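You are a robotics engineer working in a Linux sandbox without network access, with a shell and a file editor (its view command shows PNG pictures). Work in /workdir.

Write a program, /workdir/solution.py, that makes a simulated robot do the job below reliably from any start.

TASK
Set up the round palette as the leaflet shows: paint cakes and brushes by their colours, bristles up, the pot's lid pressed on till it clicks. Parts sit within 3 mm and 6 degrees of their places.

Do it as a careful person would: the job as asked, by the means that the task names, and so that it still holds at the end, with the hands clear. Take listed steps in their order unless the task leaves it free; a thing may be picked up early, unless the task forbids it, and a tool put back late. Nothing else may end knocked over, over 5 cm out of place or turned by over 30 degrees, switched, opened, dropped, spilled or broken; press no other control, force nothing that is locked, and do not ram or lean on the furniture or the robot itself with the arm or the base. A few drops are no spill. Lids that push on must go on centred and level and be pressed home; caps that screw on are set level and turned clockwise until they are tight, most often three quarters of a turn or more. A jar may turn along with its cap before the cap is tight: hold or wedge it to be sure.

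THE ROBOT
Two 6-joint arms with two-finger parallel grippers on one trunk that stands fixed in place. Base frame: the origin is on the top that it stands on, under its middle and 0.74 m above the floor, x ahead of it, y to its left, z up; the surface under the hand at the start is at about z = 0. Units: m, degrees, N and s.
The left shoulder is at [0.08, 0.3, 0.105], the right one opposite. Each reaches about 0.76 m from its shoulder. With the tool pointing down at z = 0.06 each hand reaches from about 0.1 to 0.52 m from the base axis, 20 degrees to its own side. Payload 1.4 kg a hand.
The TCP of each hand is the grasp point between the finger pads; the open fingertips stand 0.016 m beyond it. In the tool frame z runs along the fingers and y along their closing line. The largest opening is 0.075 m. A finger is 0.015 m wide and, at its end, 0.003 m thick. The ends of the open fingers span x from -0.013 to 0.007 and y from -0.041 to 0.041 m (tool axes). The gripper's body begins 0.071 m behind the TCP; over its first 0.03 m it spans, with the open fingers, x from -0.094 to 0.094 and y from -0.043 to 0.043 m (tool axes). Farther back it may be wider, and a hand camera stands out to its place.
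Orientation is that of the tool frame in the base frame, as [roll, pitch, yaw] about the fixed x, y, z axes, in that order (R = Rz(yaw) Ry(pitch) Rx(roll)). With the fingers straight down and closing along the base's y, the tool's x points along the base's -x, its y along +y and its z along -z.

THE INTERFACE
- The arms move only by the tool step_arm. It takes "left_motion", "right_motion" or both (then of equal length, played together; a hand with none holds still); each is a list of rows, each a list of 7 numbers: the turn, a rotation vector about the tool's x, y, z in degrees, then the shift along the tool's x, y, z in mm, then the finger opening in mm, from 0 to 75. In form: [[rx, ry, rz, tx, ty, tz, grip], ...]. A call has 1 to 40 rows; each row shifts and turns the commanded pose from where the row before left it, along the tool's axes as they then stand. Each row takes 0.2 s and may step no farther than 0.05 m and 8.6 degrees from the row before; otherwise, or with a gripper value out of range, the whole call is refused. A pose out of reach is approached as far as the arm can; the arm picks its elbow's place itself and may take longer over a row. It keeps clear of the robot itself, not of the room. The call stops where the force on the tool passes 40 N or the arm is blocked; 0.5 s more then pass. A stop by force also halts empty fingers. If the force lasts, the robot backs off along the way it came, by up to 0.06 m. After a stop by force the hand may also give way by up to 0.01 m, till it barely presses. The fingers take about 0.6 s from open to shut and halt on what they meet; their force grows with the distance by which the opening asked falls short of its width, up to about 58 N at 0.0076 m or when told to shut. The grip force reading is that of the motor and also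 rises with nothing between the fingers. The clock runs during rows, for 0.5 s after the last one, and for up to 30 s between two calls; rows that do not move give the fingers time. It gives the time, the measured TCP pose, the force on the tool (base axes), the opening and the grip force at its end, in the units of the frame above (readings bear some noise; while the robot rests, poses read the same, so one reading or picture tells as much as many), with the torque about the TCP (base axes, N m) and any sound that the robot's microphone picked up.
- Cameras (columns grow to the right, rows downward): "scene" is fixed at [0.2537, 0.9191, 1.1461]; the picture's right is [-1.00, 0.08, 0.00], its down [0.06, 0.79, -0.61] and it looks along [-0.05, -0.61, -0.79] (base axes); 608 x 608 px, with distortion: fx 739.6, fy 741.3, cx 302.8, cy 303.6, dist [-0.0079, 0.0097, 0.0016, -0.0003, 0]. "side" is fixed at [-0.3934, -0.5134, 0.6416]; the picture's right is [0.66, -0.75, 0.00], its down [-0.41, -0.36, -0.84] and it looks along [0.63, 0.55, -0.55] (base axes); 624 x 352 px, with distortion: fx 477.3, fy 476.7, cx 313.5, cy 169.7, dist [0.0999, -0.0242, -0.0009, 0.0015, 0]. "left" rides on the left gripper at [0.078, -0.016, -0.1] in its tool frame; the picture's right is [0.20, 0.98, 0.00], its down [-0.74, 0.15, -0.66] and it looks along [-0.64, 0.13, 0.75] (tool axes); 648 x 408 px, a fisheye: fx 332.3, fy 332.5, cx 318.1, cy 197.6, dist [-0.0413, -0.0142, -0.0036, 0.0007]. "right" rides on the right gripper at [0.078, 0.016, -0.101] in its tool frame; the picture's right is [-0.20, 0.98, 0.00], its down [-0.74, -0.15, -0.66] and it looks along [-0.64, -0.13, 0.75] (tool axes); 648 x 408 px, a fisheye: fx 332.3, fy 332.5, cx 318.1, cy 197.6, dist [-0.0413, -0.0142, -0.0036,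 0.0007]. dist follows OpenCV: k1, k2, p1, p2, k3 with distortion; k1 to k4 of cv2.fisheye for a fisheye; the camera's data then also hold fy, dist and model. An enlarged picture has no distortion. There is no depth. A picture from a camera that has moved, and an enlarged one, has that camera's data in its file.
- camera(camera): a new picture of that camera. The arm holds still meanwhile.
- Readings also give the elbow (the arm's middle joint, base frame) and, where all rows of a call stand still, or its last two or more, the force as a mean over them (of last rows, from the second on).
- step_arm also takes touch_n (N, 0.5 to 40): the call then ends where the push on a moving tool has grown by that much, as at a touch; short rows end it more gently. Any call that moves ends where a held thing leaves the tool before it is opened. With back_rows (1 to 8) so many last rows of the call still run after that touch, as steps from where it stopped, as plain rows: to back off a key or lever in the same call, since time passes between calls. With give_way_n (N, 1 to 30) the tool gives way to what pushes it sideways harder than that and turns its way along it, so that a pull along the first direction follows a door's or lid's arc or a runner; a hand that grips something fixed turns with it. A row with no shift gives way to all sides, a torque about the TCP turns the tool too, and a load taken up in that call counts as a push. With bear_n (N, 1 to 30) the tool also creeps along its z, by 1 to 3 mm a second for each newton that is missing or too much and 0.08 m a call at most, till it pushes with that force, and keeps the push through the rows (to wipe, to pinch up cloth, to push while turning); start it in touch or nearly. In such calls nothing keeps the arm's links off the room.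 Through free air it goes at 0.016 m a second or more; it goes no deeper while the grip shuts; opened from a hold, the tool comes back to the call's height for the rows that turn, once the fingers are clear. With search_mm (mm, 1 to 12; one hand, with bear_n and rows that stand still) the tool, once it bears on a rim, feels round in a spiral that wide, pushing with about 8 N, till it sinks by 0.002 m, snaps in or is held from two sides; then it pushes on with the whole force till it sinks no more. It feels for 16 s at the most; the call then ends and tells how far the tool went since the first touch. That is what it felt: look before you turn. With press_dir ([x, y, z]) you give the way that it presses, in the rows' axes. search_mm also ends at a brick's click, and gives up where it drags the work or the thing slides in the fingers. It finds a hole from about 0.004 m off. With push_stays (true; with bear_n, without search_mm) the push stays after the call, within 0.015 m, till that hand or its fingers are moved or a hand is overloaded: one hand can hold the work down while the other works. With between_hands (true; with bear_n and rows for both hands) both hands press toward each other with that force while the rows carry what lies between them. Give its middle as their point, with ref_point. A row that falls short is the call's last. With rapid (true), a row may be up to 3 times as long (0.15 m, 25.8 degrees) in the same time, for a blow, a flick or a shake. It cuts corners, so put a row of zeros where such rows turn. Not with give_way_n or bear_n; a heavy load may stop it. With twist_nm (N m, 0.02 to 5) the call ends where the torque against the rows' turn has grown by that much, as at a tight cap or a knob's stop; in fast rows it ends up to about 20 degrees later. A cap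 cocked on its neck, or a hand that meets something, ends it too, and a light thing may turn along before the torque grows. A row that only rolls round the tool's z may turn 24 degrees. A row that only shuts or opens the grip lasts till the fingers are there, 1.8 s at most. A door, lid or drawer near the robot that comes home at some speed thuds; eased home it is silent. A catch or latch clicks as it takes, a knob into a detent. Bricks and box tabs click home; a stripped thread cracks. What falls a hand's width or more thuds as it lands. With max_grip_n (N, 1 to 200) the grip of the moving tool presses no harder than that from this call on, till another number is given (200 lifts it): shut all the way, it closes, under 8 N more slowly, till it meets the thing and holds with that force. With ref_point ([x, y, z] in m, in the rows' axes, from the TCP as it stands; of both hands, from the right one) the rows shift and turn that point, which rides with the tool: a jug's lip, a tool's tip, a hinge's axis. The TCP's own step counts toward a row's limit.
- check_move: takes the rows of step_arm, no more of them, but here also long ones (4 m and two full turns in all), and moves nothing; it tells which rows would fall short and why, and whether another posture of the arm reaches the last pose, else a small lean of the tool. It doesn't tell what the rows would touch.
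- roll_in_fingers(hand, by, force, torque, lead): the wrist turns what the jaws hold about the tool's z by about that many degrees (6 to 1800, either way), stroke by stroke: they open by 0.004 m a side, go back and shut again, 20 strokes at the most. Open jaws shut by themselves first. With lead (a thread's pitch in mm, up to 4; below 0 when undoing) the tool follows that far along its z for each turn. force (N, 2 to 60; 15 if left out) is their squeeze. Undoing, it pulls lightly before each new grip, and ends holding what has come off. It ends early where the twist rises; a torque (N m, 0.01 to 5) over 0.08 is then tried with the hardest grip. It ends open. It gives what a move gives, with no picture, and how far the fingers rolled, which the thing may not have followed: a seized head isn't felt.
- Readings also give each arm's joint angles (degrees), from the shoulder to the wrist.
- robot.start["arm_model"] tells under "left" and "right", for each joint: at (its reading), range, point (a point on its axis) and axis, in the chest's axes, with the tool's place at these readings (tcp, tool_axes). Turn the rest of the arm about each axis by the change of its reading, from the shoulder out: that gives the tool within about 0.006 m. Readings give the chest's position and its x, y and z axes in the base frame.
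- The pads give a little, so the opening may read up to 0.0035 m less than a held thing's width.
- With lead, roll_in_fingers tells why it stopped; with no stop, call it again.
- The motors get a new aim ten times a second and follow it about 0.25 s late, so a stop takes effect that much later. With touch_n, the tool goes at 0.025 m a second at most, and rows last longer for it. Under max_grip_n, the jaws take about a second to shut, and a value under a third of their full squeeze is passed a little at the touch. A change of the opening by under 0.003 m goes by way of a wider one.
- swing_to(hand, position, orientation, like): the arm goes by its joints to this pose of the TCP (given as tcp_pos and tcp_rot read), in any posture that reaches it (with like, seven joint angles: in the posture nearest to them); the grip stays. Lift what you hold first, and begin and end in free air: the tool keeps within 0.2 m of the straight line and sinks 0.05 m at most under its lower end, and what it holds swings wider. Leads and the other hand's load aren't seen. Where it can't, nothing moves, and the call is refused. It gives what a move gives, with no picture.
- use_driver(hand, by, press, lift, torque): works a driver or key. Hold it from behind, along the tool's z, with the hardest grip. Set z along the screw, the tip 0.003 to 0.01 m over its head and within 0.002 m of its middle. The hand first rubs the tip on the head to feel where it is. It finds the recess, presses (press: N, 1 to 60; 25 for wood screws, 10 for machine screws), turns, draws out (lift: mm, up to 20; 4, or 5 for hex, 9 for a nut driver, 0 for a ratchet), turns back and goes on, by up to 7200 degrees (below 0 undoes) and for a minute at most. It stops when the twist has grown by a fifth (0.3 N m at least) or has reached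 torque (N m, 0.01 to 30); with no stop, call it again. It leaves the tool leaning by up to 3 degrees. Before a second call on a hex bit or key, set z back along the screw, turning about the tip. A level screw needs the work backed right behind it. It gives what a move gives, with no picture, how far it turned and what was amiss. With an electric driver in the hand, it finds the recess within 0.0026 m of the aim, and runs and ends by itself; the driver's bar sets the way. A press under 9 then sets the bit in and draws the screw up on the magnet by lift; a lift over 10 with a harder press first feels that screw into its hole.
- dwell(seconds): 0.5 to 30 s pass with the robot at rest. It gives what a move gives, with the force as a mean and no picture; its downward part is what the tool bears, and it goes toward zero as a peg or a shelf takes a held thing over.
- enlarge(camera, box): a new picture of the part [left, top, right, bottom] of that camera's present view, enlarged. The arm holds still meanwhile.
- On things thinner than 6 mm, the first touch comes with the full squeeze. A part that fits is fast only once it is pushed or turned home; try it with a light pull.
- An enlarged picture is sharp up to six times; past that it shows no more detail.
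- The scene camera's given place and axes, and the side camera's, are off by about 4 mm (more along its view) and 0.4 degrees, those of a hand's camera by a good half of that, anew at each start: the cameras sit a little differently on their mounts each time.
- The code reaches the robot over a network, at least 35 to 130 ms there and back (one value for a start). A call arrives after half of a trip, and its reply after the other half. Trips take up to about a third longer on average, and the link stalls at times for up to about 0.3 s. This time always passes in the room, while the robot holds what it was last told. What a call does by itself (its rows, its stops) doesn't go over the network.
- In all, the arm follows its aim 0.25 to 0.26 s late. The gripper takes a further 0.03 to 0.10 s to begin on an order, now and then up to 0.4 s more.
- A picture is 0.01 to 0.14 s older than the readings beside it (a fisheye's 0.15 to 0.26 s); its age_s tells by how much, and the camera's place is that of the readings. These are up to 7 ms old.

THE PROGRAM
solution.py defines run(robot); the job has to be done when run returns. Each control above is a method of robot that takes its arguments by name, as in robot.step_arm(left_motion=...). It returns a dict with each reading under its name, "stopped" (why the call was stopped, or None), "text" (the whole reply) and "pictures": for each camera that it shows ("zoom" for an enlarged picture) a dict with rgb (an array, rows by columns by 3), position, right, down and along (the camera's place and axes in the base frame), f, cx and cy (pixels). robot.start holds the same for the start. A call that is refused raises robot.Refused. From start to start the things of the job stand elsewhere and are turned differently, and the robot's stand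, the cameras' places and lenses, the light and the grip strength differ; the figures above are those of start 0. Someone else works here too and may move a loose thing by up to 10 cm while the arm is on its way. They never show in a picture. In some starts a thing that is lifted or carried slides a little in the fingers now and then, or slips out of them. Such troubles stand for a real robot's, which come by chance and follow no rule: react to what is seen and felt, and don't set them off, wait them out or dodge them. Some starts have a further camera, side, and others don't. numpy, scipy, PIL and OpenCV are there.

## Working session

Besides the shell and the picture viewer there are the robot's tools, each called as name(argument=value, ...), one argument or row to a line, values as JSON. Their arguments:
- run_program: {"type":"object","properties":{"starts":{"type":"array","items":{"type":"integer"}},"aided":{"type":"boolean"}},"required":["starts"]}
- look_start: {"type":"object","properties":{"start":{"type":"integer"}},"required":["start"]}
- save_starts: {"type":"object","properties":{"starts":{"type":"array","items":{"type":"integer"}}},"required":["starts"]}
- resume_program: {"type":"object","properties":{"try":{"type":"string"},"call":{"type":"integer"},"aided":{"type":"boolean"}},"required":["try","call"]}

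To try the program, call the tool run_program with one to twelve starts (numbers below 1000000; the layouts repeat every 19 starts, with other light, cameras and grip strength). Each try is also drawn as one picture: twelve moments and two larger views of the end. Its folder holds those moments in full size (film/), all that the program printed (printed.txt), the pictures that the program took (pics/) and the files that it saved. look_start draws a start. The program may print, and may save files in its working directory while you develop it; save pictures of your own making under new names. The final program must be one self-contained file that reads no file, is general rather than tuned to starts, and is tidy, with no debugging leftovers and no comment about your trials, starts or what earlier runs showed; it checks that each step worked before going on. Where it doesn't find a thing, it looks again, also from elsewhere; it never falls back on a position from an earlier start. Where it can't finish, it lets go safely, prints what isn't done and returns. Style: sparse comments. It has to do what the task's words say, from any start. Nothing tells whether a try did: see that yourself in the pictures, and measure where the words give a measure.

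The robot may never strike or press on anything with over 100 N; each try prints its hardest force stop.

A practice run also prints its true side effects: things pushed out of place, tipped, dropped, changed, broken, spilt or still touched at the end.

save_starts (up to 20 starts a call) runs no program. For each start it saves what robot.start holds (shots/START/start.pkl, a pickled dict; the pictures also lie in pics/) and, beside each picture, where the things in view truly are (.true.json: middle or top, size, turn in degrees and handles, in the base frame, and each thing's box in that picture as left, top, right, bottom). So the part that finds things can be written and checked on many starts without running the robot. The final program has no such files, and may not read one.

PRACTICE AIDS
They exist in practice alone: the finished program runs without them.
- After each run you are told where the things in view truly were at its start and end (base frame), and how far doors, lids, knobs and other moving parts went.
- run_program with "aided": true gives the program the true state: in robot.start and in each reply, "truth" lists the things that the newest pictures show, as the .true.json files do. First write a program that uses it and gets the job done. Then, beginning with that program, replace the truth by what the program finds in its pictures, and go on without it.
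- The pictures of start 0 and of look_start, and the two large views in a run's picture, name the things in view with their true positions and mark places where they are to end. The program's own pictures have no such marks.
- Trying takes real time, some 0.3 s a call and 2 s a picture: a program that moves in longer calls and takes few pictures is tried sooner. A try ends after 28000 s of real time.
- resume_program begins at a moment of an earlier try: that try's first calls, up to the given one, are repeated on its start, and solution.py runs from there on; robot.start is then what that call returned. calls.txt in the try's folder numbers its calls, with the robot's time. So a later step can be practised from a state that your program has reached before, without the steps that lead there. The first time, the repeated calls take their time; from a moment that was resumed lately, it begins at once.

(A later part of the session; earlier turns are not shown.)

run_program(
  starts=[4,5,9,0],
  aided=true,
)

```text
start 4: the program ran to its end; ended at 636 s after 334 calls; force stops 0; side effects: none; picture: runs/011_start4/film.png
truly, at the start (base frame, m): paint cake middle [0.295, -0.343, 0.02], turned -90.0 degrees; paint cake middle [0.192, -0.326, 0.02], turned 26.0 degrees; paint cake middle [0.226, -0.278, 0.02], turned -90.0 degrees; paint cake middle [0.154, 0.338, 0.015], turned -92.0 degrees; paint cake middle [0.247, 0.285, 0.02], turned 165.0 degrees; paint cake middle [0.139, 0.079, 0.008], turned -179.0 degrees; paint cake middle [0.328, 0.162, 0.02], turned -123.0 degrees; paint cake middle [0.291, -0.293, 0.02], turned 100.0 degrees; paint cake middle [0.142, 0.17, 0.008], turned 104.0 degrees; paint cake middle [0.149, 0.264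, 0.008], turned -42.0 degrees; paint cake middle [0.318, 0.108, 0.02], turned -114.0 degrees; paint cake middle [0.297, 0.228, 0.02], turned -90.0 degrees; round brush middle [0.287, -0.452, 0.028], turned -90.0 degrees; round brush middle [0.287, -0.498, 0.028], turned -90.0 degrees; round brush middle [0.287, -0.406, 0.028], turned -90.0 degrees; rinsing pot middle [0.407, 0.128, 0.04], turned -90.0 degrees
truly, at the end (base frame, m): paint cake middle [0.295, -0.343, 0.02], turned -90.0 degrees; paint cake middle [0.192, -0.326, 0.02], turned 26.0 degrees; paint cake middle [0.226, -0.278, 0.02], turned -90.0 degrees; paint cake middle [0.412, -0.067, 0.032], turned 75.0 degrees; paint cake middle [0.247, 0.285, 0.02], turned 165.0 degrees; paint cake middle [0.139, 0.079, 0.008], turned -179.0 degrees; paint cake middle [0.328, 0.162, 0.02], turned -123.0 degrees; paint cake middle [0.291, -0.293, 0.02], turned 100.0 degrees; paint cake middle [0.142, 0.17, 0.008], turned 104.0 degrees; paint cake middle [0.149, 0.264, 0.008], turned -42.0 degrees; paint cake middle [0.318, 0.108, 0.02], turned -114.0 degrees; paint cake middle [0.297, 0.228, 0.02], turned -90.0 degrees; round brush middle [0.349, -0.144, 0.099], turned -40.0 degrees; round brush middle [0.317, -0.144, 0.099], turned -80.0 degrees; round brush middle [0.285, -0.144, 0.099], turned -104.0 degrees; rinsing pot middle [0.35, -0.079, 0.052], turned -129.0 degrees
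placed: ['pink cake', 'dish', 'pot', 'lid', 'blue brush', 'yellow brush', 'red brush']
calls 334 t 635.9 real 759 cpu 78

start 5: the program ran to its end; ended at 696 s after 356 calls; force stops 0; side effects: none; picture: runs/011_start5/film.png
truly, at the start (base frame, m): paint cake middle [0.337, -0.438, 0.02], turned 89.0 degrees; paint cake middle [0.153, -0.436, 0.015], turned -96.0 degrees; paint cake middle [0.259, -0.377, 0.02], turned 105.0 degrees; paint cake middle [0.223, 0.226, 0.02], turned 72.0 degrees; paint cake middle [0.282, 0.234, 0.02], turned -67.0 degrees; paint cake middle [0.186, -0.02, 0.02], turned -162.0 degrees; paint cake middle [0.286, 0.059, 0.02], turned -146.0 degrees; paint cake middle [0.313, -0.378, 0.02], turned -93.0 degrees; paint cake middle [0.219, 0.084, 0.02], turned 85.0 degrees; paint cake middle [0.225, 0.129, 0.02], turned -90.0 degrees; paint cake middle [0.307, -0.029, 0.02], turned -90.0 degrees; paint cake middle [0.277, 0.178, 0.02], turned 132.0 degrees; round brush middle [0.287, -0.552, 0.028], turned -90.0 degrees; round brush middle [0.287, -0.598, 0.028], turned -90.0 degrees; round brush middle [0.287, -0.506, 0.028], turned -90.0 degrees; rinsing pot middle [0.45, 0.021, 0.04], turned -153.0 degrees
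truly, at the end (base frame, m): paint cake middle [0.337, -0.438, 0.02], turned 89.0 degrees; paint cake middle [0.342, -0.098, 0.032], turned 128.0 degrees; paint cake middle [0.259, -0.377, 0.02], turned 105.0 degrees; paint cake middle [0.223, 0.226, 0.02], turned 72.0 degrees; paint cake middle [0.282, 0.234, 0.02], turned -67.0 degrees; paint cake middle [0.186, -0.02, 0.02], turned -162.0 degrees; paint cake middle [0.286, 0.059, 0.02], turned -146.0 degrees; paint cake middle [0.313, -0.378, 0.02], turned -93.0 degrees; paint cake middle [0.219, 0.084, 0.02], turned 85.0 degrees; paint cake middle [0.225, 0.129, 0.02], turned -90.0 degrees; paint cake middle [0.307, -0.029, 0.02], turned -90.0 degrees; paint cake middle [0.277, 0.178, 0.02], turned 132.0 degrees; round brush middle [0.349, -0.244, 0.099], turned -42.0 degrees; round brush middle [0.317, -0.244, 0.099], turned -30.0 degrees; round brush middle [0.284, -0.244, 0.099], turned -117.0 degrees; rinsing pot middle [0.129, -0.105, 0.028], turned 146.0 degrees
pot: there is no way to grasp it
pot: there is no way to grasp it
pot: there is no way to grasp it
placed: ['orange cake', 'dish', 'blue brush', 'yellow brush', 'red brush']
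calls 356 t 695.8 real 888 cpu 131

start 9: the program ran to its end; ended at 523 s after 303 calls; force stops 1, the hardest at 44 N; side effects: none; picture: runs/011_start9/film.png
truly, at the start (base frame, m): paint cake middle [0.307, -0.126, 0.02], turned -30.0 degrees; paint cake middle [0.16, -0.182, 0.014], turned -92.0 degrees; paint cake middle [0.163, -0.105, 0.015], turned 146.0 degrees; paint cake middle [0.204, 0.475, 0.02], turned -71.0 degrees; paint cake middle [0.373, 0.445, 0.02], turned 21.0 degrees; paint cake middle [0.24, 0.291, 0.02], turned 8.0 degrees; paint cake middle [0.294, 0.363, 0.02], turned -90.0 degrees; paint cake middle [0.297, -0.077, 0.02], turned -90.0 degrees; paint cake middle [0.206, 0.342, 0.02], turned 76.0 degrees; paint cake middle [0.161, 0.425, 0.014], turned 102.0 degrees; paint cake middle [0.296, 0.295, 0.02], turned -90.0 degrees; paint cake middle [0.314, 0.427, 0.02], turned 127.0 degrees; round brush middle [0.287, -0.252, 0.028], turned -90.0 degrees; round brush middle [0.287, -0.298, 0.028], turned -90.0 degrees; round brush middle [0.287, -0.206, 0.028], turned -90.0 degrees; rinsing pot middle [0.471, 0.318, 0.04], turned 77.0 degrees
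truly, at the end (base frame, m): paint cake middle [0.307, -0.126, 0.02], turned -30.0 degrees; paint cake middle [0.16, -0.182, 0.014], turned -92.0 degrees; paint cake middle [0.163, -0.105, 0.015], turned 146.0 degrees; paint cake middle [0.204, 0.475, 0.02], turned -71.0 degrees; paint cake middle [0.373, 0.445, 0.02], turned 21.0 degrees; paint cake middle [0.24, 0.291, 0.02], turned 8.0 degrees; paint cake middle [0.294, 0.363, 0.02], turned -90.0 degrees; paint cake middle [0.297, -0.077, 0.02], turned -90.0 degrees; paint cake middle [0.206, 0.342, 0.02], turned 76.0 degrees; paint cake middle [0.161, 0.425, 0.014], turned 102.0 degrees; paint cake middle [0.296, 0.295, 0.02], turned -90.0 degrees; paint cake middle [0.314, 0.427, 0.02], turned 127.0 degrees; round brush middle [0.349, 0.056, 0.099], turned 3.0 degrees; round brush middle [0.317, 0.056, 0.099], turned -74.0 degrees; round brush middle [0.285, 0.056, 0.099], turned -68.0 degrees; rinsing pot middle [0.35, 0.121, 0.052], turned 37.0 degrees
placed: ['dish', 'pot', 'lid', 'blue brush', 'yellow brush', 'red brush']
calls 303 t 523.1 real 681 cpu 104

start 0: the program ran to its end; ended at 78 s after 41 calls; force stops 0; side effects: none; picture: runs/011_start0/film.png
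truly, at the start (base frame, m): paint cake middle [0.3, -0.258, 0.02], turned 51.0 degrees; paint cake middle [0.154, -0.194, 0.008], turned -7.0 degrees; paint cake middle [0.226, -0.178, 0.02], turned -90.0 degrees; paint cake middle [0.164, 0.434, 0.016], turned 141.0 degrees; paint cake middle [0.281, 0.48, 0.008], turned -66.0 degrees; paint cake middle [0.244, 0.225, 0.02], turned 76.0 degrees; paint cake middle [0.294, 0.263, 0.02], turned -90.0 degrees; paint cake middle [0.327, -0.158, 0.02], turned -55.0 degrees; paint cake middle [0.161, 0.257, 0.014], turned 134.0 degrees; paint cake middle [0.132, 0.371, 0.008], turned 119.0 degrees; paint cake middle [0.294, 0.214, 0.02], turned 104.0 degrees; paint cake middle [0.274, 0.353, 0.02], turned -161.0 degrees; round brush middle [0.287, -0.352, 0.028], turned -90.0 degrees; round brush middle [0.287, -0.398, 0.028], turned -90.0 degrees; round brush middle [0.287, -0.306, 0.028], turned -90.0 degrees; rinsing pot middle [0.433, 0.26, 0.04], turned 26.0 degrees
truly, at the end (base frame, m): paint cake middle [0.3, -0.258, 0.02], turned 51.0 degrees; paint cake middle [0.154, -0.194, 0.008], turned -7.0 degrees; paint cake middle [0.226, -0.178, 0.02], turned -90.0 degrees; paint cake middle [0.281, 0.48, 0.008], turned -66.0 degrees; paint cake middle [0.244, 0.225, 0.02], turned 76.0 degrees; paint cake middle [0.294, 0.263, 0.02], turned -90.0 degrees; paint cake middle [0.327, -0.158, 0.02], turned -55.0 degrees; paint cake middle [0.161, 0.257, 0.014], turned 134.0 degrees; paint cake middle [0.294, 0.214, 0.02], turned 104.0 degrees; paint cake middle [0.274, 0.353, 0.02], turned -161.0 degrees; round brush middle [0.287, -0.352, 0.028], turned -90.0 degrees; round brush middle [0.287, -0.398, 0.028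], turned -90.0 degrees; round brush middle [0.287, -0.306, 0.028], turned -90.0 degrees; rinsing pot middle [0.433, 0.26, 0.04], turned 26.0 degrees; mixing dish middle [0.477, 0.389, 0.021], turned 145.0 degrees; funnel lid middle [0.382, -0.232, 0.019], turned 70.0 degrees
Traceback (most recent call last):
  File "solution.py", line 2054, in run
    try: _run(REC)
         ~~~~^^^^^
  File "solution.py", line 2002, in run
    job = Job(robot); job.work()
                      ~~~~~~~~^^
  File "solution.py", line 1990, in work
    self.calibrate(arm); dbg(arm.hand, arm.cal.state[[0, 2]])
    ~~~~~~~~~~~~~~^^^^^
  File "solution.py", line 1638, in calibrate
    raise Setback('the %s hand could not be calibrated' % arm.hand)
<run_path>.Setback: the right hand could not be calibrated

calls 41 t 78.3 real 121 cpu 7
```

```bash
cd /workdir && cat > lg.sh <<'E'
#!/bin/bash
# lg.sh RUN FROM_REGEX TO_REGEX [n]
awk "/$2/{f=1} f{print} f&&/$3/{if(c++)exit}" runs/$1/dev.log | python3 -c "
import sys,re
for i,l in enumerate(sys.stdin):
    if i>=${4:-60}: break
    l=re.sub(r'np.float64|array','',l); l=re.sub(r'(-?\d+\.\d{3,})',lambda m:('%.3f' if abs(float(m[1]))<.7 and ('found' in l or 'examine' in l) else '%.1f')%float(m[1]),l); print(re.sub(r'\[ ','[',re.sub(r' +',' ',l)).rstrip()[:190])"
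E
chmod +x lg.sh; ./lg.sh 011_start4 "===== lid" "===== [by]" 70; echo; grep -E "press|STOPPED|TEXT" runs/011_start9/dev.log | sed -E 's/ +/ /g; s/([0-9]\.[0-9])[0-9]+/\1/g' | cut -c1-250 | tail -9
```

```text
===== lid call 188 cost 106 ('right', False, 0.07, ([5., 33., 84., 49., 2., 7.]), ([70., -13., 140., 45., 14., 51.]))
 confirm lid 0.83 colour 0.4 [0.3 -1.4 0.5 ] 0.3
 confirm lid 0.88 colour 0.5 [0.2 0.7 0.4] 0.2
 lower 6.2 [0.0 -0.5 7.0] [-0.5 0.4 -0.2]
 lower -0.0 [1.4 -0.0 0.4] [-0.6 -0.7 0.9]
 gripped 0.1 [0.8 0.6 -0.5] [0.5 -0.4 0. ]
 held 0.98 [-0.3 0.4 -1.3 0.1 -0.4 -0.0] 0.1
 held 0.93 [0.0 -0.1 -0.1 0.1 -0.1 -0.0] 0.1
 lower 14.6 [0.0 -0.8 12.4] [0.2 0.3 -0.1]
 lower 3.4 [-0.3 0.1 3.5] [-0.2 -0.3 0.4]
 lower -0.0 [-0.4 0.3 -0.4] [0.1 0.3 2.6]
found lid (([0.130, -0.106, 0.007]), 'tilt 0') ['0.90', '0.90'] 1
===== lid call 209 cost 25 ('right', True, 0.07, ([66., 2., 127., 54., 0., 8.]), ([42., 20., 88., 75., 0., -106.]))
 confirm lid 0.93 colour 0.3 [1.0 0.1 0.3] 0.1
 confirm lid 0.92 colour 0.4 [0.1 0.2 -0.0] 0.1
 lower 7.5 [0.6 -0.0 6.7] [-1. 0.8 0.9]
 lower -0.0 [-0.5 -0.1 -0.3] [-0.4 0. 0.7]
 gripped 0.1 [-0.6 -0.1 -0.2] [0.9 0. 0.5]
 held 0.93 [0.3 -0.1 0.0 0.0 0.1 0.0] 0.1
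 check palette 0.97 472 [-0.0 0.0 0.0]
 held 0.84 [0.6 -0.6 0.1 0.0 -0.0 0.0 ] 0.1
 palette 0.89 259 [0.6 -0.2 0.2 -0.1 -0.2 -0.1]
 off [0.8 2.4 24.0] call 222
 held 0.81 [-0.4 -0.4 0.4 -0.0 0.1 0.0] 0.1
 palette 0.90 266 [0.6 0.5 0.3 -0.1 -0.3 -0.0]
 off [-0.7 -0.7 10.5] call 224
 lower -0.7 [-0.2 -0.5 0.8] [0.6 0.7 0.5]
 palette 0.88 282 [0.7 -0.3 0.4 -0.1 -0.3 -0.1]
 judge lid 0.82 [-0.2 -0.5 1.0] tilt 0.4 colour 0.8 call 228
 palette 0.88 281 [0.7 -0.3 0.4 -0.1 -0.2 -0.1]
 press 233 [-0.5 -0.2 4.5] [0.6 0.3 0.7] None
 press 234 [-0.6 -0.9 2.2] [0.5 0.1 -0.2] None
 press 235 [-0.8 -0.9 0.7] [0.3 0.6 1.3] None
 press 236 [-0.7 -1.0 0.0] [1.4 2.4 6.5] None
 press 237 [-0.4 -1.3 -0.5 ] [0.9 1. 8.9] None
 press 238 [-0.3 -1.5 -0.8] [-0.3 1.2 10.2] None
 press 239 [-0.4 -1.9 -1.9] [0.2 1. 10.8] None
 press 240 [-0.4 -2.2 -2.3] [-1. 2.1 14.6] None
 press 241 [-0.4 -2.6 -2.6] [-0.9 1.6 19.1] None
 press 242 [-0.3 -2.3 -3.0] [-2.6 1.7 19.5] None
 press 243 [-0.7 -3.1 -4.1] [-2.4 1.6 23.5] None
 press 244 [-1.2 -3.8 -6.0] [-3.9 2.6 25.6] None
 press 245 [-1.2 -4.0 -7.7] [-3.4 1.9 25.8] None
 press 246 [-1.1 -4.3 -8.4] [-4.5 2.9 27.8] None
 press 247 [-1.1 -4.6 -8.7] [-3.9 4.9 31.4] None
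 press 248 [-1.1 -4.9 -9.1 ] [-3.9 3.4 35.9] None
===== blue brush call 252 cost 54 ('right', True, 0.0, ([-21., 28., 99., 76., 17., -15.]), ([18., -22., 158., -20., -20., -6.]))
 confirm blue brush 0.79 colour 0.5 [2.5 -1.0 0.0] 0.2
 confirm blue brush 0.78 colour 0.3 [-0.7 -1.3 -0.0] 0.1
 lower 6.1 [-0.5 1.3 5.2 ] [1. -0.5 0.4]
 lower -0.0 [0.4 -0.6 0.5] [-0.7 0.6 -0.3]
 gripped 0.0 [0.7 -0.6 0.6 ] [-0.5 1. 0.6]
 held 0.85 [2.6 -0.2 1.1 -0.0 0.0 0.0] 0.0
 check palette 0.97 472 [0.2 -0.1 -0.0]
 held 0.88 [-0.9 0.3 -0.3 -0.0 -0.1 0.1] 0.0
 palette 0.93 33 [-0.4 0.6 1.2 0.0 0.0 0.4]
 off [-4.5 -0.6 45.5] call 265
 held 0.90 [0.4 0.1 0.3 0.0 0.0 -0.0] 0.0
 palette 0.91 37 [-0.1 0.5 0.8 -0.0 0.1 0.3]
 off [0.1 0.35 40.6] call 267
 EXTRA 269
 lower 31.6 [1.2 0.5 30.8] [0.8 -0.4 0.9]
 lower 21.8 [0.7 0.6 22.2] [-0.4 -0.5 0.5]
 lower 13.2 [0.2 0.2 15.8 ] [2.4 1.7 0.7]
 lower 6.8 [0.5 0.1 6.8] [0.1 0.4 -0.5]
 lower -0.7 [0.2 0.2 2.5] [1.3 0.6 0.9]
 palette 0.76 95 [1.2 1.5 -0.1 -0.4 -0.2 -0.2]
 judge blue brush 0.82 [0.4 -0.2 1.7] tilt 0.4 colour 0.8 call 277
===== yellow brush call 278 cost 52 ('right', True, 0.0, ([-28., 31., 94., 76., 19., -21.]), ([52., -22., 155., -6., 48., 28.]))

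 press 177 [ 1.0 0.1 -0.9] [-4.4 2.7 21. ] None
 press 178 [ 0.9 0.2 -2.5 ] [-4.1 2.4 21.3] None
 press 179 [ 0.8 0.2 -4.1] [-4.4 2.7 23.1] None
 press 180 [ 1.0 0.1 -4.9] [-5.3 3.6 25.3] None
 press 181 [ 0.4 1.1 -6.4] [-7.3 3.3 27.1] None
 press 182 [-0.0 1.4 -7.4] [-7.3 4.1 31.2] None
 press 183 [ 0.0 1.5 -7.7 ] [-8.1 5.4 34.8] None
STOPPED call 184 stopped in row 2 (left hand): the force on the tool passed its limit at 44 N (the readings are from after the stop); the commanded pose is now the measured one
 press 184 [ 1.1 0.7 -0.8] [-4.2 3. 16.8] stopped in row 2 (left hand): the force on the tool passed its limit at 44 N (the readings are from after the stop); the commanded pose is now the measured one
```

```bash
cd /workdir && ./lg.sh 011_start5 "===== pot" "SETBACK" 40; grep -h "orient" runs/011_*/dev.log
```

```text
===== pot call 151 cost inf None
SETBACK pot there is no way to grasp it call 151
 examine pot 0.68 colour 0.5 [0.450 0.017 0.04 ] 0.0
===== pot call 155 cost 66 ('left', False, 0.1, ([-36., 42., 60., 61., -3., -3.]), ([-79., 24., 90., 49., 3., 12.]))
 confirm pot 0.72 colour 0.4 [0.5 1.2 -0.4] 0.3
 confirm pot 0.73 colour 0.4 [0.2 0.5 -0.3] 0.1
 lower 14.1 [-0.8 0.5 13.5 ] [1. -1.5 0.6]
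 lower 4.5 [1.0 -0.4 6.7] [-0.2 -0.4 0.5]
 lower -0.0 [0.1 0.0 -2.5 ] [2.4 -0.9 1.3]
 gripped 0.0 [-0.0 -0.1 1.1] [-0.9 -1.1 0. ]
 held 0.77 [-0.5 0.4 -0.4 -0.1 0.3 0.0] 0.0
 held 0.79 [0.3 0.3 -0.3 0.1 0.1 -0.1] 0.0
 lower 13.4 [-0.2 -0.1 13.4] [0.2 1.4 0.2]
 lower 4.4 [-0.4 -0.3 3.0] [0.7 1.6 -0.5]
 lower -0.0 [-0.1 0.2 0.8] [0.4 -0.9 1.9]
found pot (([0.130, -0.112 , 0.028]), 'tilt 0') ['0.76', '0.53'] 1
===== pot call 175 cost inf ('right', True, 0.1, ([83., -17., 135., 58., 31., 82.]), ([18., -5., 122., 37., -15., -29.]))
SETBACK pot there is no way to grasp it call 175
  orient pink cake [0.4, np.float64(0.09792591014702377)] call 80
  orient pink cake [np.float64(1.2535633774562428e-06), np.float64(0.26464824821922556)] call 107
  orient orange cake [np.float64(0.24509099426581127), np.float64(0.3405675220625671)] call 84
```

```bash
cd /workdir && wc -l src/* && cat build.sh && ls runs
```

```text
  204 src/a_base.py
  176 src/b_vision.py
  149 src/c_shapes.py
  262 src/d_arm.py
  153 src/e_room.py
  201 src/f_plan.py
  213 src/f_sight.py
  202 src/f_spot.py
  388 src/g_job.py
 1948 total
#!/bin/bash
# build.sh [final | extra.py ...]
cd /workdir
if [ "$1" = final ]; then cat src/*.py | grep -vE '^\s*dbg\(' > solution.py; else cat src/*.py "$@" devwrap.py > solution.py; fi
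python3 -m py_compile solution.py && wc -l solution.py
002_start2
003_start2
004_start0
004_start4
005_start12
005_start4
006_start14
006_start3
006_start4
007_start4
007_start9
008_start15
008_start18
009_start0
009_start15
009_start18
009_start9
010_start0
010_start4
011_start0
011_start4
011_start5
011_start9
```

```bash
cd /workdir && cat src/a_base.py src/b_vision.py src/c_shapes.py
```

```text
"""Sets up the round palette: twelve paint cakes, the dish, the pot and its lid, and three brushes."""
import copy
import itertools

import cv2
import numpy as np
from scipy.optimize import least_squares
from scipy.spatial.transform import Rotation

X, Y, Z = np.eye(3)
DOWN = np.diag([-1.0, 1.0, -1.0])


class Setback(Exception):
    """A step that did not work out and may be tried again."""


# Geometry

def length(v):
    return np.linalg.norm(v, axis=-1)


def unit(v):
    v = np.asarray(v, float)
    return v / np.maximum(length(v), 1e-12)[..., None]


def about(axis, degrees):
    """Turns about the x (0), y (1) or z (2) axis."""
    a = np.radians(degrees)
    R = np.zeros(np.shape(a) + (3, 3))
    i, j = (axis + 1) % 3, (axis + 2) % 3
    R[..., axis, axis] = 1
    R[..., i, i] = R[..., j, j] = np.cos(a)
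    R[..., j, i], R[..., i, j] = np.sin(a), -np.sin(a)
    return R


def spin(vector):
    return cv2.Rodrigues(np.asarray(vector, float))[0]


def rotvec(R):
    return Rotation.from_matrix(R).as_rotvec()


def angle(a, b):
    return np.degrees(np.arccos(np.clip((unit(a) * unit(b)).sum(-1), -1, 1)))


def bearing(v):
    return np.degrees(np.arctan2(v[..., 1], v[..., 0]))


def heading(degrees):
    return about(2, degrees)[..., 0]


def align(a, b):
    """The shortest turn that takes direction a to direction b."""
    c = np.cross(a, b)
    if length(c) < 1e-9:
        c = np.cross(a, X if abs(a[0]) < 0.9 else Y)
    return spin(unit(c) * np.radians(angle(a, b)))


def pose(p=(0, 0, 0), R=np.eye(3)):
    T = np.zeros(np.broadcast_shapes(np.shape(p)[:-1], np.shape(R)[:-2]) + (4, 4))
    T[..., :3, :3], T[..., :3, 3], T[..., 3, 3] = R, p, 1
    return T


def inv(T):
    R = np.swapaxes(T[..., :3, :3], -1, -2)
    return pose(-(R @ T[..., :3, 3:])[..., 0], R)


def apply(T, P):
    P = np.asarray(P, float)
    return P @ np.swapaxes(T[..., :3, :3], -1, -2) + (T[..., :3, 3] if P.ndim == 1 or T.ndim == 2 else T[..., None, :3, 3])


def shifted(T, d):
    return pose(T[..., :3, 3] + d, T[..., :3, :3])


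def nudge(d, centre):
    """The motion that turns by d[3:] about centre and shifts by d[:3]."""
    R = spin(d[3:])
    return pose(centre - R @ centre + d[:3], R)


def motion(A, B, centre):
    """The nudge about centre that takes pose A to pose B."""
    D = B @ inv(A)
    return np.concatenate([apply(D, centre) - centre, rotvec(D[..., :3, :3])], -1)


def between(A, B, t):
    return nudge(t * motion(A, B, A[:3, 3]), A[:3, 3]) @ A


def apart(A, B):
    """The distance and the angle between two poses."""
    D = inv(A) @ B
    return length(D[..., :3, 3]), np.degrees(length(rotvec(D[..., :3, :3])))


def grid(*axes):
    return np.stack(np.meshgrid(*axes, indexing='ij'), -1).reshape(-1, len(axes))


def ring(n):
    return heading(np.arange(n) * 360 / n)


def drum(T, radius, height, n=24):
    """Points round both ends of a cylinder."""
    return apply(T, np.concatenate([radius * ring(n), radius * ring(n) + height * Z]))


# Pictures

class View:
    """A picture with its lens and the best known pose of its camera."""

    def __init__(self, picture):
        self.rgb = np.asarray(picture['rgb'])
        self.size = np.array(self.rgb.shape[1::-1])
        self.f = np.array([picture['f'], picture.get('fy', picture['f'])])
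        self.c = np.array([picture['cx'], picture['cy']])
        self.model = picture.get('model')
        self.dist = np.array(picture.get('dist', [0.0] * 5), float)
        axes = np.array([picture['right'], picture['down'], picture['along']], float).T
        self.T = pose(picture['position'], Rotation.from_matrix(axes).as_matrix())
        self.smooth = cv2.GaussianBlur(self.rgb.astype(np.float32), (0, 0), 0.8)
        self.free = np.zeros(self.rgb.shape[:2], np.uint8)
        self.free[2:-2, 2:-2] = 1
        if self.model == 'fisheye':
            black = (self.rgb.max(2) < 6).astype(np.uint8)
            black[:, self.size[0] // 8:-self.size[0] // 8] = 0
            self.free[cv2.dilate(black, np.ones((9, 9), np.uint8)) > 0] = 0

    @property
    def eye(self):
        return self.T[:3, 3]

    def depth(self, P):
        return (P - self.eye) @ self.T[:3, 2]

    def project(self, P):
        q = (np.asarray(P, float) - self.eye) @ self.T[:3, :3]
        k = self.dist
        if self.model == 'fisheye':
            r = np.maximum(np.hypot(q[..., 0], q[..., 1]), 1e-9)
            t = np.arctan2(r, q[..., 2])
            s = np.minimum(t, 1.3) ** 2
            xy = q[..., :2] * (t * (1 + s * (k[0] + s * (k[1] + s * (k[2] + s * k[3])))) / r)[..., None]
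        else:
            xy = q[..., :2] / np.maximum(q[..., 2:], 1e-3)
            if self.model:
                x, y = xy[..., 0], xy[..., 1]
                s = np.minimum(x * x + y * y, 1.0)
                g = 1 + s * (k[0] + s * (k[1] + s * k[4]))
                xy = np.stack([x * g + 2 * k[2] * x * y + k[3] * (s + 2 * x * x),
                               y * g + k[2] * (s + 2 * y * y) + 2 * k[3] * x * y], -1)
        return np.clip(xy * self.f + self.c, -9000, 9000)

    def rays(self, uv):
        xy = ((np.asarray(uv, float) - self.c) / self.f).reshape(-1, 1, 2)
        if self.model == 'fisheye':
            xy = cv2.fisheye.undistortPoints(xy, np.eye(3), self.dist[:4])
        elif self.model:
            xy = cv2.undistortPoints(xy, np.eye(3), self.dist)
        d = np.concatenate([xy[:, 0], np.ones((len(xy), 1))], 1)
        return (unit(d) @ self.T[:3, :3].T).reshape(np.shape(uv)[:-1] + (3,))

    def on_level(self, uv, z):
        d = self.rays(uv)
        return self.eye + d * ((z - self.eye[2]) / np.minimum(d[..., 2:], -0.05))

    def sample(self, uv, image=None):
        image = self.smooth if image is None else image
        flat = np.asarray(uv, np.float32).reshape(-1, 2)
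        out = np.zeros((len(flat),) + image.shape[2:], np.float32)
        for i in range(0, len(flat), 30000):
            out[i:i + 30000] = cv2.remap(image, flat[None, i:i + 30000], None, cv2.INTER_LINEAR,
                                         borderMode=cv2.BORDER_REPLICATE)[0]
        return out.reshape(np.shape(uv)[:-1] + image.shape[2:])

    def shows(self, P):
        """Which points are in the picture and not behind the robot."""
        i = np.rint(np.clip(self.project(P), 0, self.size - 1)).astype(int)
        return (self.free[i[..., 1], i[..., 0]] > 0) & (self.depth(P) > 0.01)

    def blank(self, mask, P, margin=0):
        """Clears the convex outline of the points, and a margin in pixels round it, from a mask."""
        P = P[self.depth(P) > 0.005]
        if len(P) > 2:
            hull = cv2.convexHull(np.rint(self.project(P)).astype(np.int32))
            cv2.fillConvexPoly(mask, hull, 0)
            if margin:
                cv2.polylines(mask, [hull], True, 0, int(2 * margin))


# Colours

RING = 'pink red orange yellow white grey black brown green teal blue purple'.split()
TINTS = {
    'pink': (175, 110, 126), 'red': (151, 52, 47), 'orange': (186, 100, 44), 'yellow': (194, 159, 45),
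    'white': (195, 192, 183), 'grey': (124, 124, 122), 'black': (47, 47, 46), 'brown': (96, 68, 51),
    'green': (65, 115, 55), 'teal': (50, 119, 116), 'blue': (54, 76, 131), 'purple': (87, 59, 110),
    'slate': (58, 76, 90), 'mint': (108, 136, 118),
    'plate': (177, 170, 155), 'board': (151, 130, 95), 'table': (106, 123, 103),
}


def tone(rgb):
    """Two chroma coordinates and log brightness."""
    c = np.asarray(rgb, np.float32) + 10
    total = c.sum(-1)
    return np.stack([(c[..., 0] - c[..., 1]) / total, (c[..., 0] + c[..., 1] - 2 * c[..., 2]) / (1.73 * total),
                     np.log(total / 3)], -1)


def unlike(tones, tint, shade=0.4):
    """The distance from a reference colour; shade counts for little."""
    ref = tone(TINTS[tint])
    d = tones - ref
    strength = np.hypot(*ref[:2])
    along = ref[:2] / max(strength, 1e-6)
    a = (d[..., 0] * along[0] + d[..., 1] * along[1]) / (0.02 + 0.17 * strength)
    b = (d[..., 1] * along[0] - d[..., 0] * along[1]) / (0.02 + 0.05 * strength)
    return np.sqrt(a * a + b * b + (d[..., 2] / np.where(d[..., 2] < 0, shade, 0.625 * shade)) ** 2)


# Fitting models to edges

class Edges:
    """Points on a model's edges with their tangents, outward ways, inner colours and weights, and its tubes."""

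    def __init__(self):
        self.rows, self.tubes = [], []

    def add(self, P, tangent, out, tint, weight):
        if len(P):
            self.rows.append((P, tangent + 0 * P, out + 0 * P, np.full(len(P), tint, object), np.full(len(P), weight)))

    def line(self, a, b, out, tint, n, weight=1.0):
        a, b = np.array(a, float), np.array(b, float)
        self.add(a + np.outer((np.arange(n) + 0.5) / n, b - a), unit(b - a), np.asarray(out, float), tint, weight)

    def circle(self, c, radius, tint='', n=24, weight=1.0, facing=None):
        radial = ring(n)
        if facing is not None:
            radial = radial[radial @ unit(facing * [1, 1, 0]) > 0.2]
        self.add(c + radius * radial, np.cross(Z, radial), radial, tint, weight)

    def outline(self, c, radius, height, eye, tint, n=48, weight=1.0, fillet=0.001, ends=(-1, 1)):
        """The silhouette of a cylinder with rounded edges that stands on c."""
        radial = ring(n)
        tangent = np.cross(Z, radial)
        for end in ends:
            P = c + (radius - fillet) * radial + Z * (height - fillet if end > 0 else fillet)
            m = unit(np.cross(tangent, P - eye))
            m *= np.sign((m * radial).sum(1))[:, None]
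            keep = m[:, 2] * end > 0
            self.add((P + fillet * m)[keep], tangent[keep], m[keep], tint, weight)
        far = length((eye - c)[:2])
        count = min(30, int(height * n / (2 * np.pi * radius)))
        for side in (-1, 1) if far > radius else ():
            m = heading(bearing(eye - c) + side * np.degrees(np.arccos(radius / far)))
            self.line(c + radius * m, c + radius * m + height * Z, m, tint, count, weight)

    def placed(self, T):
        P, tangent, out, tint, weight = (np.concatenate(column) for column in zip(*self.rows))
        return apply(T, P), tangent @ T[:3, :3].T, out @ T[:3, :3].T, tint, weight


def hidden(P, eye, tubes, margin=0.0008):
    """Which points lie behind one of the tubes (pose, inner radius, outer radius, height)."""
    out = np.zeros(len(P), bool)
    skip = 0.003 / length(eye - P)
    for T, inner, outer, height in tubes:
        A = (P - T[:3, 3]) @ T[:3, :3]
        D = (eye - P) @ T[:3, :3]
        rise = np.where(np.abs(D[:, 2]) < 1e-9, 1e-9, D[:, 2])
        ta, tb = -A[:, 2] / rise, (height - A[:, 2]) / rise
        t0, t1 = np.maximum(np.minimum(ta, tb), skip), np.minimum(np.maximum(ta, tb), 1)
        near = np.clip(-(A[:, :2] * D[:, :2]).sum(1) / ((D[:, :2] ** 2).sum(1) + 1e-12), t0, t1)
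        r = [length(A[:, :2] + t[:, None] * D[:, :2]) for t in (near, t0, t1)]
        own = (np.abs(length(A[:, :2]) - (inner + outer) / 2) < (outer - inner) / 2 + 2e-4) \
            & (np.abs(A[:, 2] - height / 2) < height / 2 + 2e-4)
        m = np.where(own, -0.001, margin)
        out |= (t1 > t0) & (r[0] < outer + m) & (np.maximum(r[1], r[2]) > inner - m)
    return out


def expected_edges(view, model, T, tubes):
    edges = model(apply(inv(T), view.eye))
    P, tangent, out, tint, weight = edges.placed(T)
    keep = view.shows(P)
    keep[keep] = ~hidden(P[keep], view.eye, list(tubes) + [(T @ own[0],) + own[1:] for own in edges.tubes])
    P, tangent, out = P[keep], tangent[keep], out[keep]
    weight = weight[keep] * length(np.cross(tangent, unit(P - view.eye)))
    uv = view.project(P)
    normal = unit(view.project(P + 1e-4 * tangent) - uv)[:, ::-1] * [1, -1]
    normal *= np.where(((view.project(P + 1e-4 * out) - uv) * normal).sum(1) < 0, -1, 1)[:, None]
    return P, uv, normal, tint[keep], weight


def find_edges(view, uv, normal, tint, reach):
    """How far along each normal the likeliest edge lies, and how clear it is."""
    s = np.arange(-reach - 2.5, reach + 2.6, 0.5)
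    points, tangent = uv[:, None] + s[None, :, None] * normal[:, None], normal[:, None, ::-1] * [1, -1]
    lines = view.sample(np.stack([points - 0.8 * tangent, points + 0.8 * tangent]))
    logs, tones = np.log(lines + 25), tone(lines.mean(0))
    slope = length((logs[:, :, 6:-4] - logs[:, :, 4:-6]).mean(0))
    askew = length(logs[1] - logs[0])[:, 5:-5] / 1.6
    s, clear, appeal = s[5:-5], slope ** 3 / (slope ** 2 + 2 * askew ** 2 + 1e-9), np.ones_like(slope)
    for name in set(tint) - {''}:
        k = tint == name
        d = unlike(tones[k], name, 0.7)
        inside, outside = d[:, :-10], d[:, 10:]
        clear[k] *= np.clip(0.7 + 0.5 * (outside - inside), 0.02, 1) / (1 + (inside / 3.0) ** 4)
        appeal[k] = np.clip(0.4 + 0.6 * (outside - inside), 0.2, 1)
    clear[:, 1:-1] *= (slope[:, 1:-1] >= slope[:, :-2]) & (slope[:, 1:-1] > slope[:, 2:])
    k = 1 + (np.sqrt(clear * appeal) * np.exp(-0.5 * (s / (0.9 * reach)) ** 2))[:, 1:-1].argmax(1)
    i = np.arange(len(uv))
    a, b, c = slope[i, k - 1], slope[i, k], slope[i, k + 1]
    return s[k] + 0.25 * np.clip((a - c) / np.minimum(a - 2 * b + c, -1e-9), -1, 1), np.clip((clear[i, k] - 0.008) / 0.03, 0, 1)


class Fit:
    """A fitted pose with the weight of the edges that bear it out, of those expected, and its covariance."""

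    def __init__(self, T, count, total, spread):
        self.T, self.count, self.total, self.spread = T, count, total, spread
        self.share = count / max(total, 1.0)


def track(views, model, T, sigma, reaches, tubes=(), centre=(0, 0, 0), axes=None, prior=None, slack=1e-6):
    """Fits a model's pose to the edges in the views.

    sigma is how far its centre may shift along the axes (m) and it may turn about them (degrees) from the
    prior pose; slack is how far each camera may be off (m); reaches are the search widths (pixels).
    """
    prior = T if prior is None else prior
    centre = apply(prior, centre)
    scale = np.kron(np.eye(2), prior[:3, :3] if axes is None else axes) * np.r_[sigma[:3], np.radians(sigma[3:])]
    x = np.r_[np.linalg.solve(scale, motion(prior, T, centre)), np.zeros(2 * len(views))]
    for reach in reaches:
        T = nudge(scale @ x[:6], centre) @ prior
        pivot = centre + (scale @ x[:6])[:3]
        steps = [nudge(column * 0.01, pivot) for column in scale.T]
        rows, errors, weights, total = [], [], [], 0.0
        for i, view in enumerate(views):
            P, uv, normal, tint, weight = expected_edges(view, model, T, tubes)
            if len(P):
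                J = np.zeros((len(P), len(x)))
                J[:, :6] = np.stack([((view.project(apply(S, P)) - uv) * normal).sum(1) * 100 for S in steps], 1)
                give = slack * view.f[0] / length(pivot - view.eye)
                J[:, 6 + 2 * i:8 + 2 * i] = give * normal
                error, clear = find_edges(view, uv + give * x[6 + 2 * i:8 + 2 * i], normal, tint, reach)
                rows.append(J)
                errors.append(error)
                weights.append(weight * clear)
                total += weight.sum()
        if not rows:
            return Fit(T, 0.0, 0.0, scale @ scale.T)
        J, e, w = np.concatenate(rows), np.concatenate(errors), np.concatenate(weights)
        dx = np.zeros(len(x))
        for width in np.geomspace(reach, max(0.5, reach / 5), 6):
            k = w / (1 + ((e - J @ dx) / width) ** 2) ** 2
            H = J.T @ (J * k[:, None]) + np.eye(len(x))
            dx = np.linalg.solve(H, J.T @ (k * e) - x)
        x = x + dx
    count = (w / (1 + ((e - J @ dx) / 0.9) ** 4)).sum()
    return Fit(nudge(scale @ x[:6], centre) @ prior, count, total, scale @ np.linalg.inv(H)[:6, :6] @ scale.T)


# The palette, the board and the parts

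BOARD = np.array([0.163, 0.44, 0.012])
FLOOR, RACK = 0.024, 0.022
WELLS = {name: 0.098 * heading(15 + 30 * i) for i, name in enumerate(RING)}
SOCKETS = {'red': np.array([-0.032, -0.052, 0]), 'yellow': np.array([0, -0.052, 0]), 'blue': np.array([0.032, -0.052, 0])}
POT_SEAT, DISH_SEAT = np.array([0.032, 0.014, 0]), np.array([-0.040, 0.014, 0])
SOCKET_HEIGHT = 0.036
PALETTE_TUBES = [(pose(c), 0.0155, 0.019, 0.006) for c in WELLS.values()] \
    + [(pose(c), 0.0, 0.0108, SOCKET_HEIGHT) for c in SOCKETS.values()] \
    + [(pose(POT_SEAT), 0.0255, 0.030, 0.010), (pose(DISH_SEAT), 0.0215, 0.026, 0.005)]


def palette_model(eye):
    edges = Edges()
    edges.outline(-0.012 * Z, 0.130, 0.012, eye, 'plate', 160, 0.5, 0.0015, (1,))
    for name, c in WELLS.items():
        weight = 0.4 if name == 'white' else 1.0
        edges.circle(c, 0.0064, name, 20, weight)
        edges.circle(c * 0.1224 / 0.098, 0.0042, name, 14, weight)
    for name, c in SOCKETS.items():
        edges.outline(c, 0.0108, SOCKET_HEIGHT, eye, name, 28)
    edges.tubes = PALETTE_TUBES
    return edges


def board_model(eye):
    edges = Edges()
    corners = np.array([[1, 1, 0], [-1, 1, 0], [-1, -1, 0], [1, -1, 0]]) * BOARD
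    for a, b in zip(corners, np.roll(corners, -1, 0)):
        out = unit(a + b)
        drop = BOARD[2] * Z if (eye - a) @ out > 0 else 0
        edges.line(a - drop, b - drop, out, 'board', int(length(b - a) / 0.012))
    return edges


class Part:
    """A loose round thing. Its pose has the origin in its underside and z along its axis.

    Its top has a hollow of radius bore. It belongs at seat on the palette, where it sinks by depth; the
    fingers hold it above the height hold.
    """
    slim = False

    def __init__(self, name, tint, radius, height, bore, seat, depth, hold):
        self.name, self.tint, self.radius, self.height, self.bore = name, tint, radius, height, bore
        self.seat, self.depth, self.hold = pose(seat), depth, hold
        self.painted = height
        self.T = self.last = self.rack = None
        self.placed = self.sure = self.tumbled = False
        self.ghosts = []

    def lose(self):
        self.last = self.centre
        self.T, self.sure, self.placed = None, False, False

    @property
    def middle(self):
        return self.painted / 2 * Z

    @property
    def centre(self):
        return apply(self.T, self.middle)

    def posed(self, centre, axis):
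        """The pose with this centre and axis, and x as far up as can be."""
        axis = unit(axis)
        y = unit(np.cross(axis, Z if abs(axis[2]) < 0.9999 else X))
        return pose(centre - self.painted / 2 * axis, np.stack([np.cross(y, axis), y, axis], 1))

    def drop(self, axis):
        """How far the centre lies above the lowest point."""
        return self.painted / 2 * abs(axis[2]) + self.radius * length(axis[:2])

    def hull(self, T=None, margin=0.0):
        return drum((self.T if T is None else T) @ pose(-margin * Z), self.radius + margin, self.height + 2 * margin)

    def skin(self, eye):
        """Points of its own colour that face the eye."""
        side = ring(16)[ring(16) @ unit(eye * [1, 1, 0] + 1e-9) > 0.5]
        P = [self.radius * side + t * self.painted * Z for t in np.linspace(0.2, 0.85, 7 if self.slim else 3)]
        if not self.slim and not 0 < eye[2] < self.height:
            P += [r * self.radius * ring(16) + (eye[2] > 0) * self.height * Z for r in (0.6, 0.75, 0.9)]
        return np.concatenate(P)

    def model(self, eye):
        edges = Edges()
        edges.outline(0 * Z, self.radius, self.height, eye, self.tint)
        if not 0 < eye[2] < self.height:
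            edges.circle((self.height - 0.0003 if eye[2] > 0 else 0.0003) * Z, self.radius - 0.0003, '', 48, 0.4, eye)
        return edges

    def hollow(self, eye):
        edges = Edges()
        edges.circle(self.height * Z, self.bore, '', 48, float(eye[2] > self.height))
        return edges

    def balls(self):
        n = max(2, int(self.height / 0.012) + 1)
        P = np.concatenate([self.radius * ring(10) + z * Z for z in np.linspace(0, self.height, n)])
        return np.c_[P, np.full(len(P), 0.001)]


class Vessel(Part):
    """A glossy open thing, known best by its rim."""

    def model(self, eye):
        edges = Edges()
        edges.outline(0 * Z, self.radius, self.height, eye, self.tint, 64, 0.6)
        if eye[2] > self.height:
            edges.circle((self.height - 0.0003) * Z, self.bore + 0.0003, '', 64, 0.6)
        return edges


class Brush(Part):
    slim = True

    def __init__(self, tint):
        super().__init__(tint + ' brush', tint, 0.006, 0.150, 0.0, SOCKETS[tint], SOCKET_HEIGHT, 0.048)
        self.painted = 0.103

    def model(self, eye):
        edges = Edges()
        edges.outline(0 * Z, self.radius, 0.099, eye, self.tint, 16, 1.0, 0.0025, (-1,))
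        edges.outline(0.106 * Z, 0.0049, 0.020, eye, '', 16, 0.7, 0.0, ())
        radial = ring(24)[ring(24) @ unit(eye * [1, 1, 0]) > 0.5]
        edges.add(0.0052 * radial + self.painted * Z, np.cross(Z, radial), Z, self.tint, 1.0)
        return edges

    def rails(self):
        """Boxes round the rails of the rack, where it has lain."""
        return [(self.rack, np.array([-0.02, -0.023, z - 0.005]), np.array([0.002, 0.023, z + 0.005])) for z in (0.030, 0.099)]

    def balls(self):
        z = np.linspace(self.radius, self.height - self.radius, 24)
        return np.c_[np.outer(z, Z), np.full(len(z), self.radius)]


def kit():
    """The parts, step by step as the leaflet has them."""
    def cakes(names):
        return [Part(name + ' cake', name, 0.015, 0.016, 0.0125, WELLS[name], 0.006, 0.007) for name in names.split()]
    return [cakes('pink red orange yellow'), cakes('green teal blue purple'), cakes('white grey black brown'),
            [Vessel('dish', 'slate', 0.021, 0.018, 0.018, DISH_SEAT, 0.005, 0.0065),
             Vessel('pot', 'mint', 0.025, 0.056, 0.022, POT_SEAT, 0.010, 0.036)],
            [Part('lid', 'orange', 0.028, 0.013, 0.016, POT_SEAT + 0.049 * Z, 0.007, 0.0025)],
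            [Brush(tint) for tint in ('blue', 'yellow', 'red')]]
```

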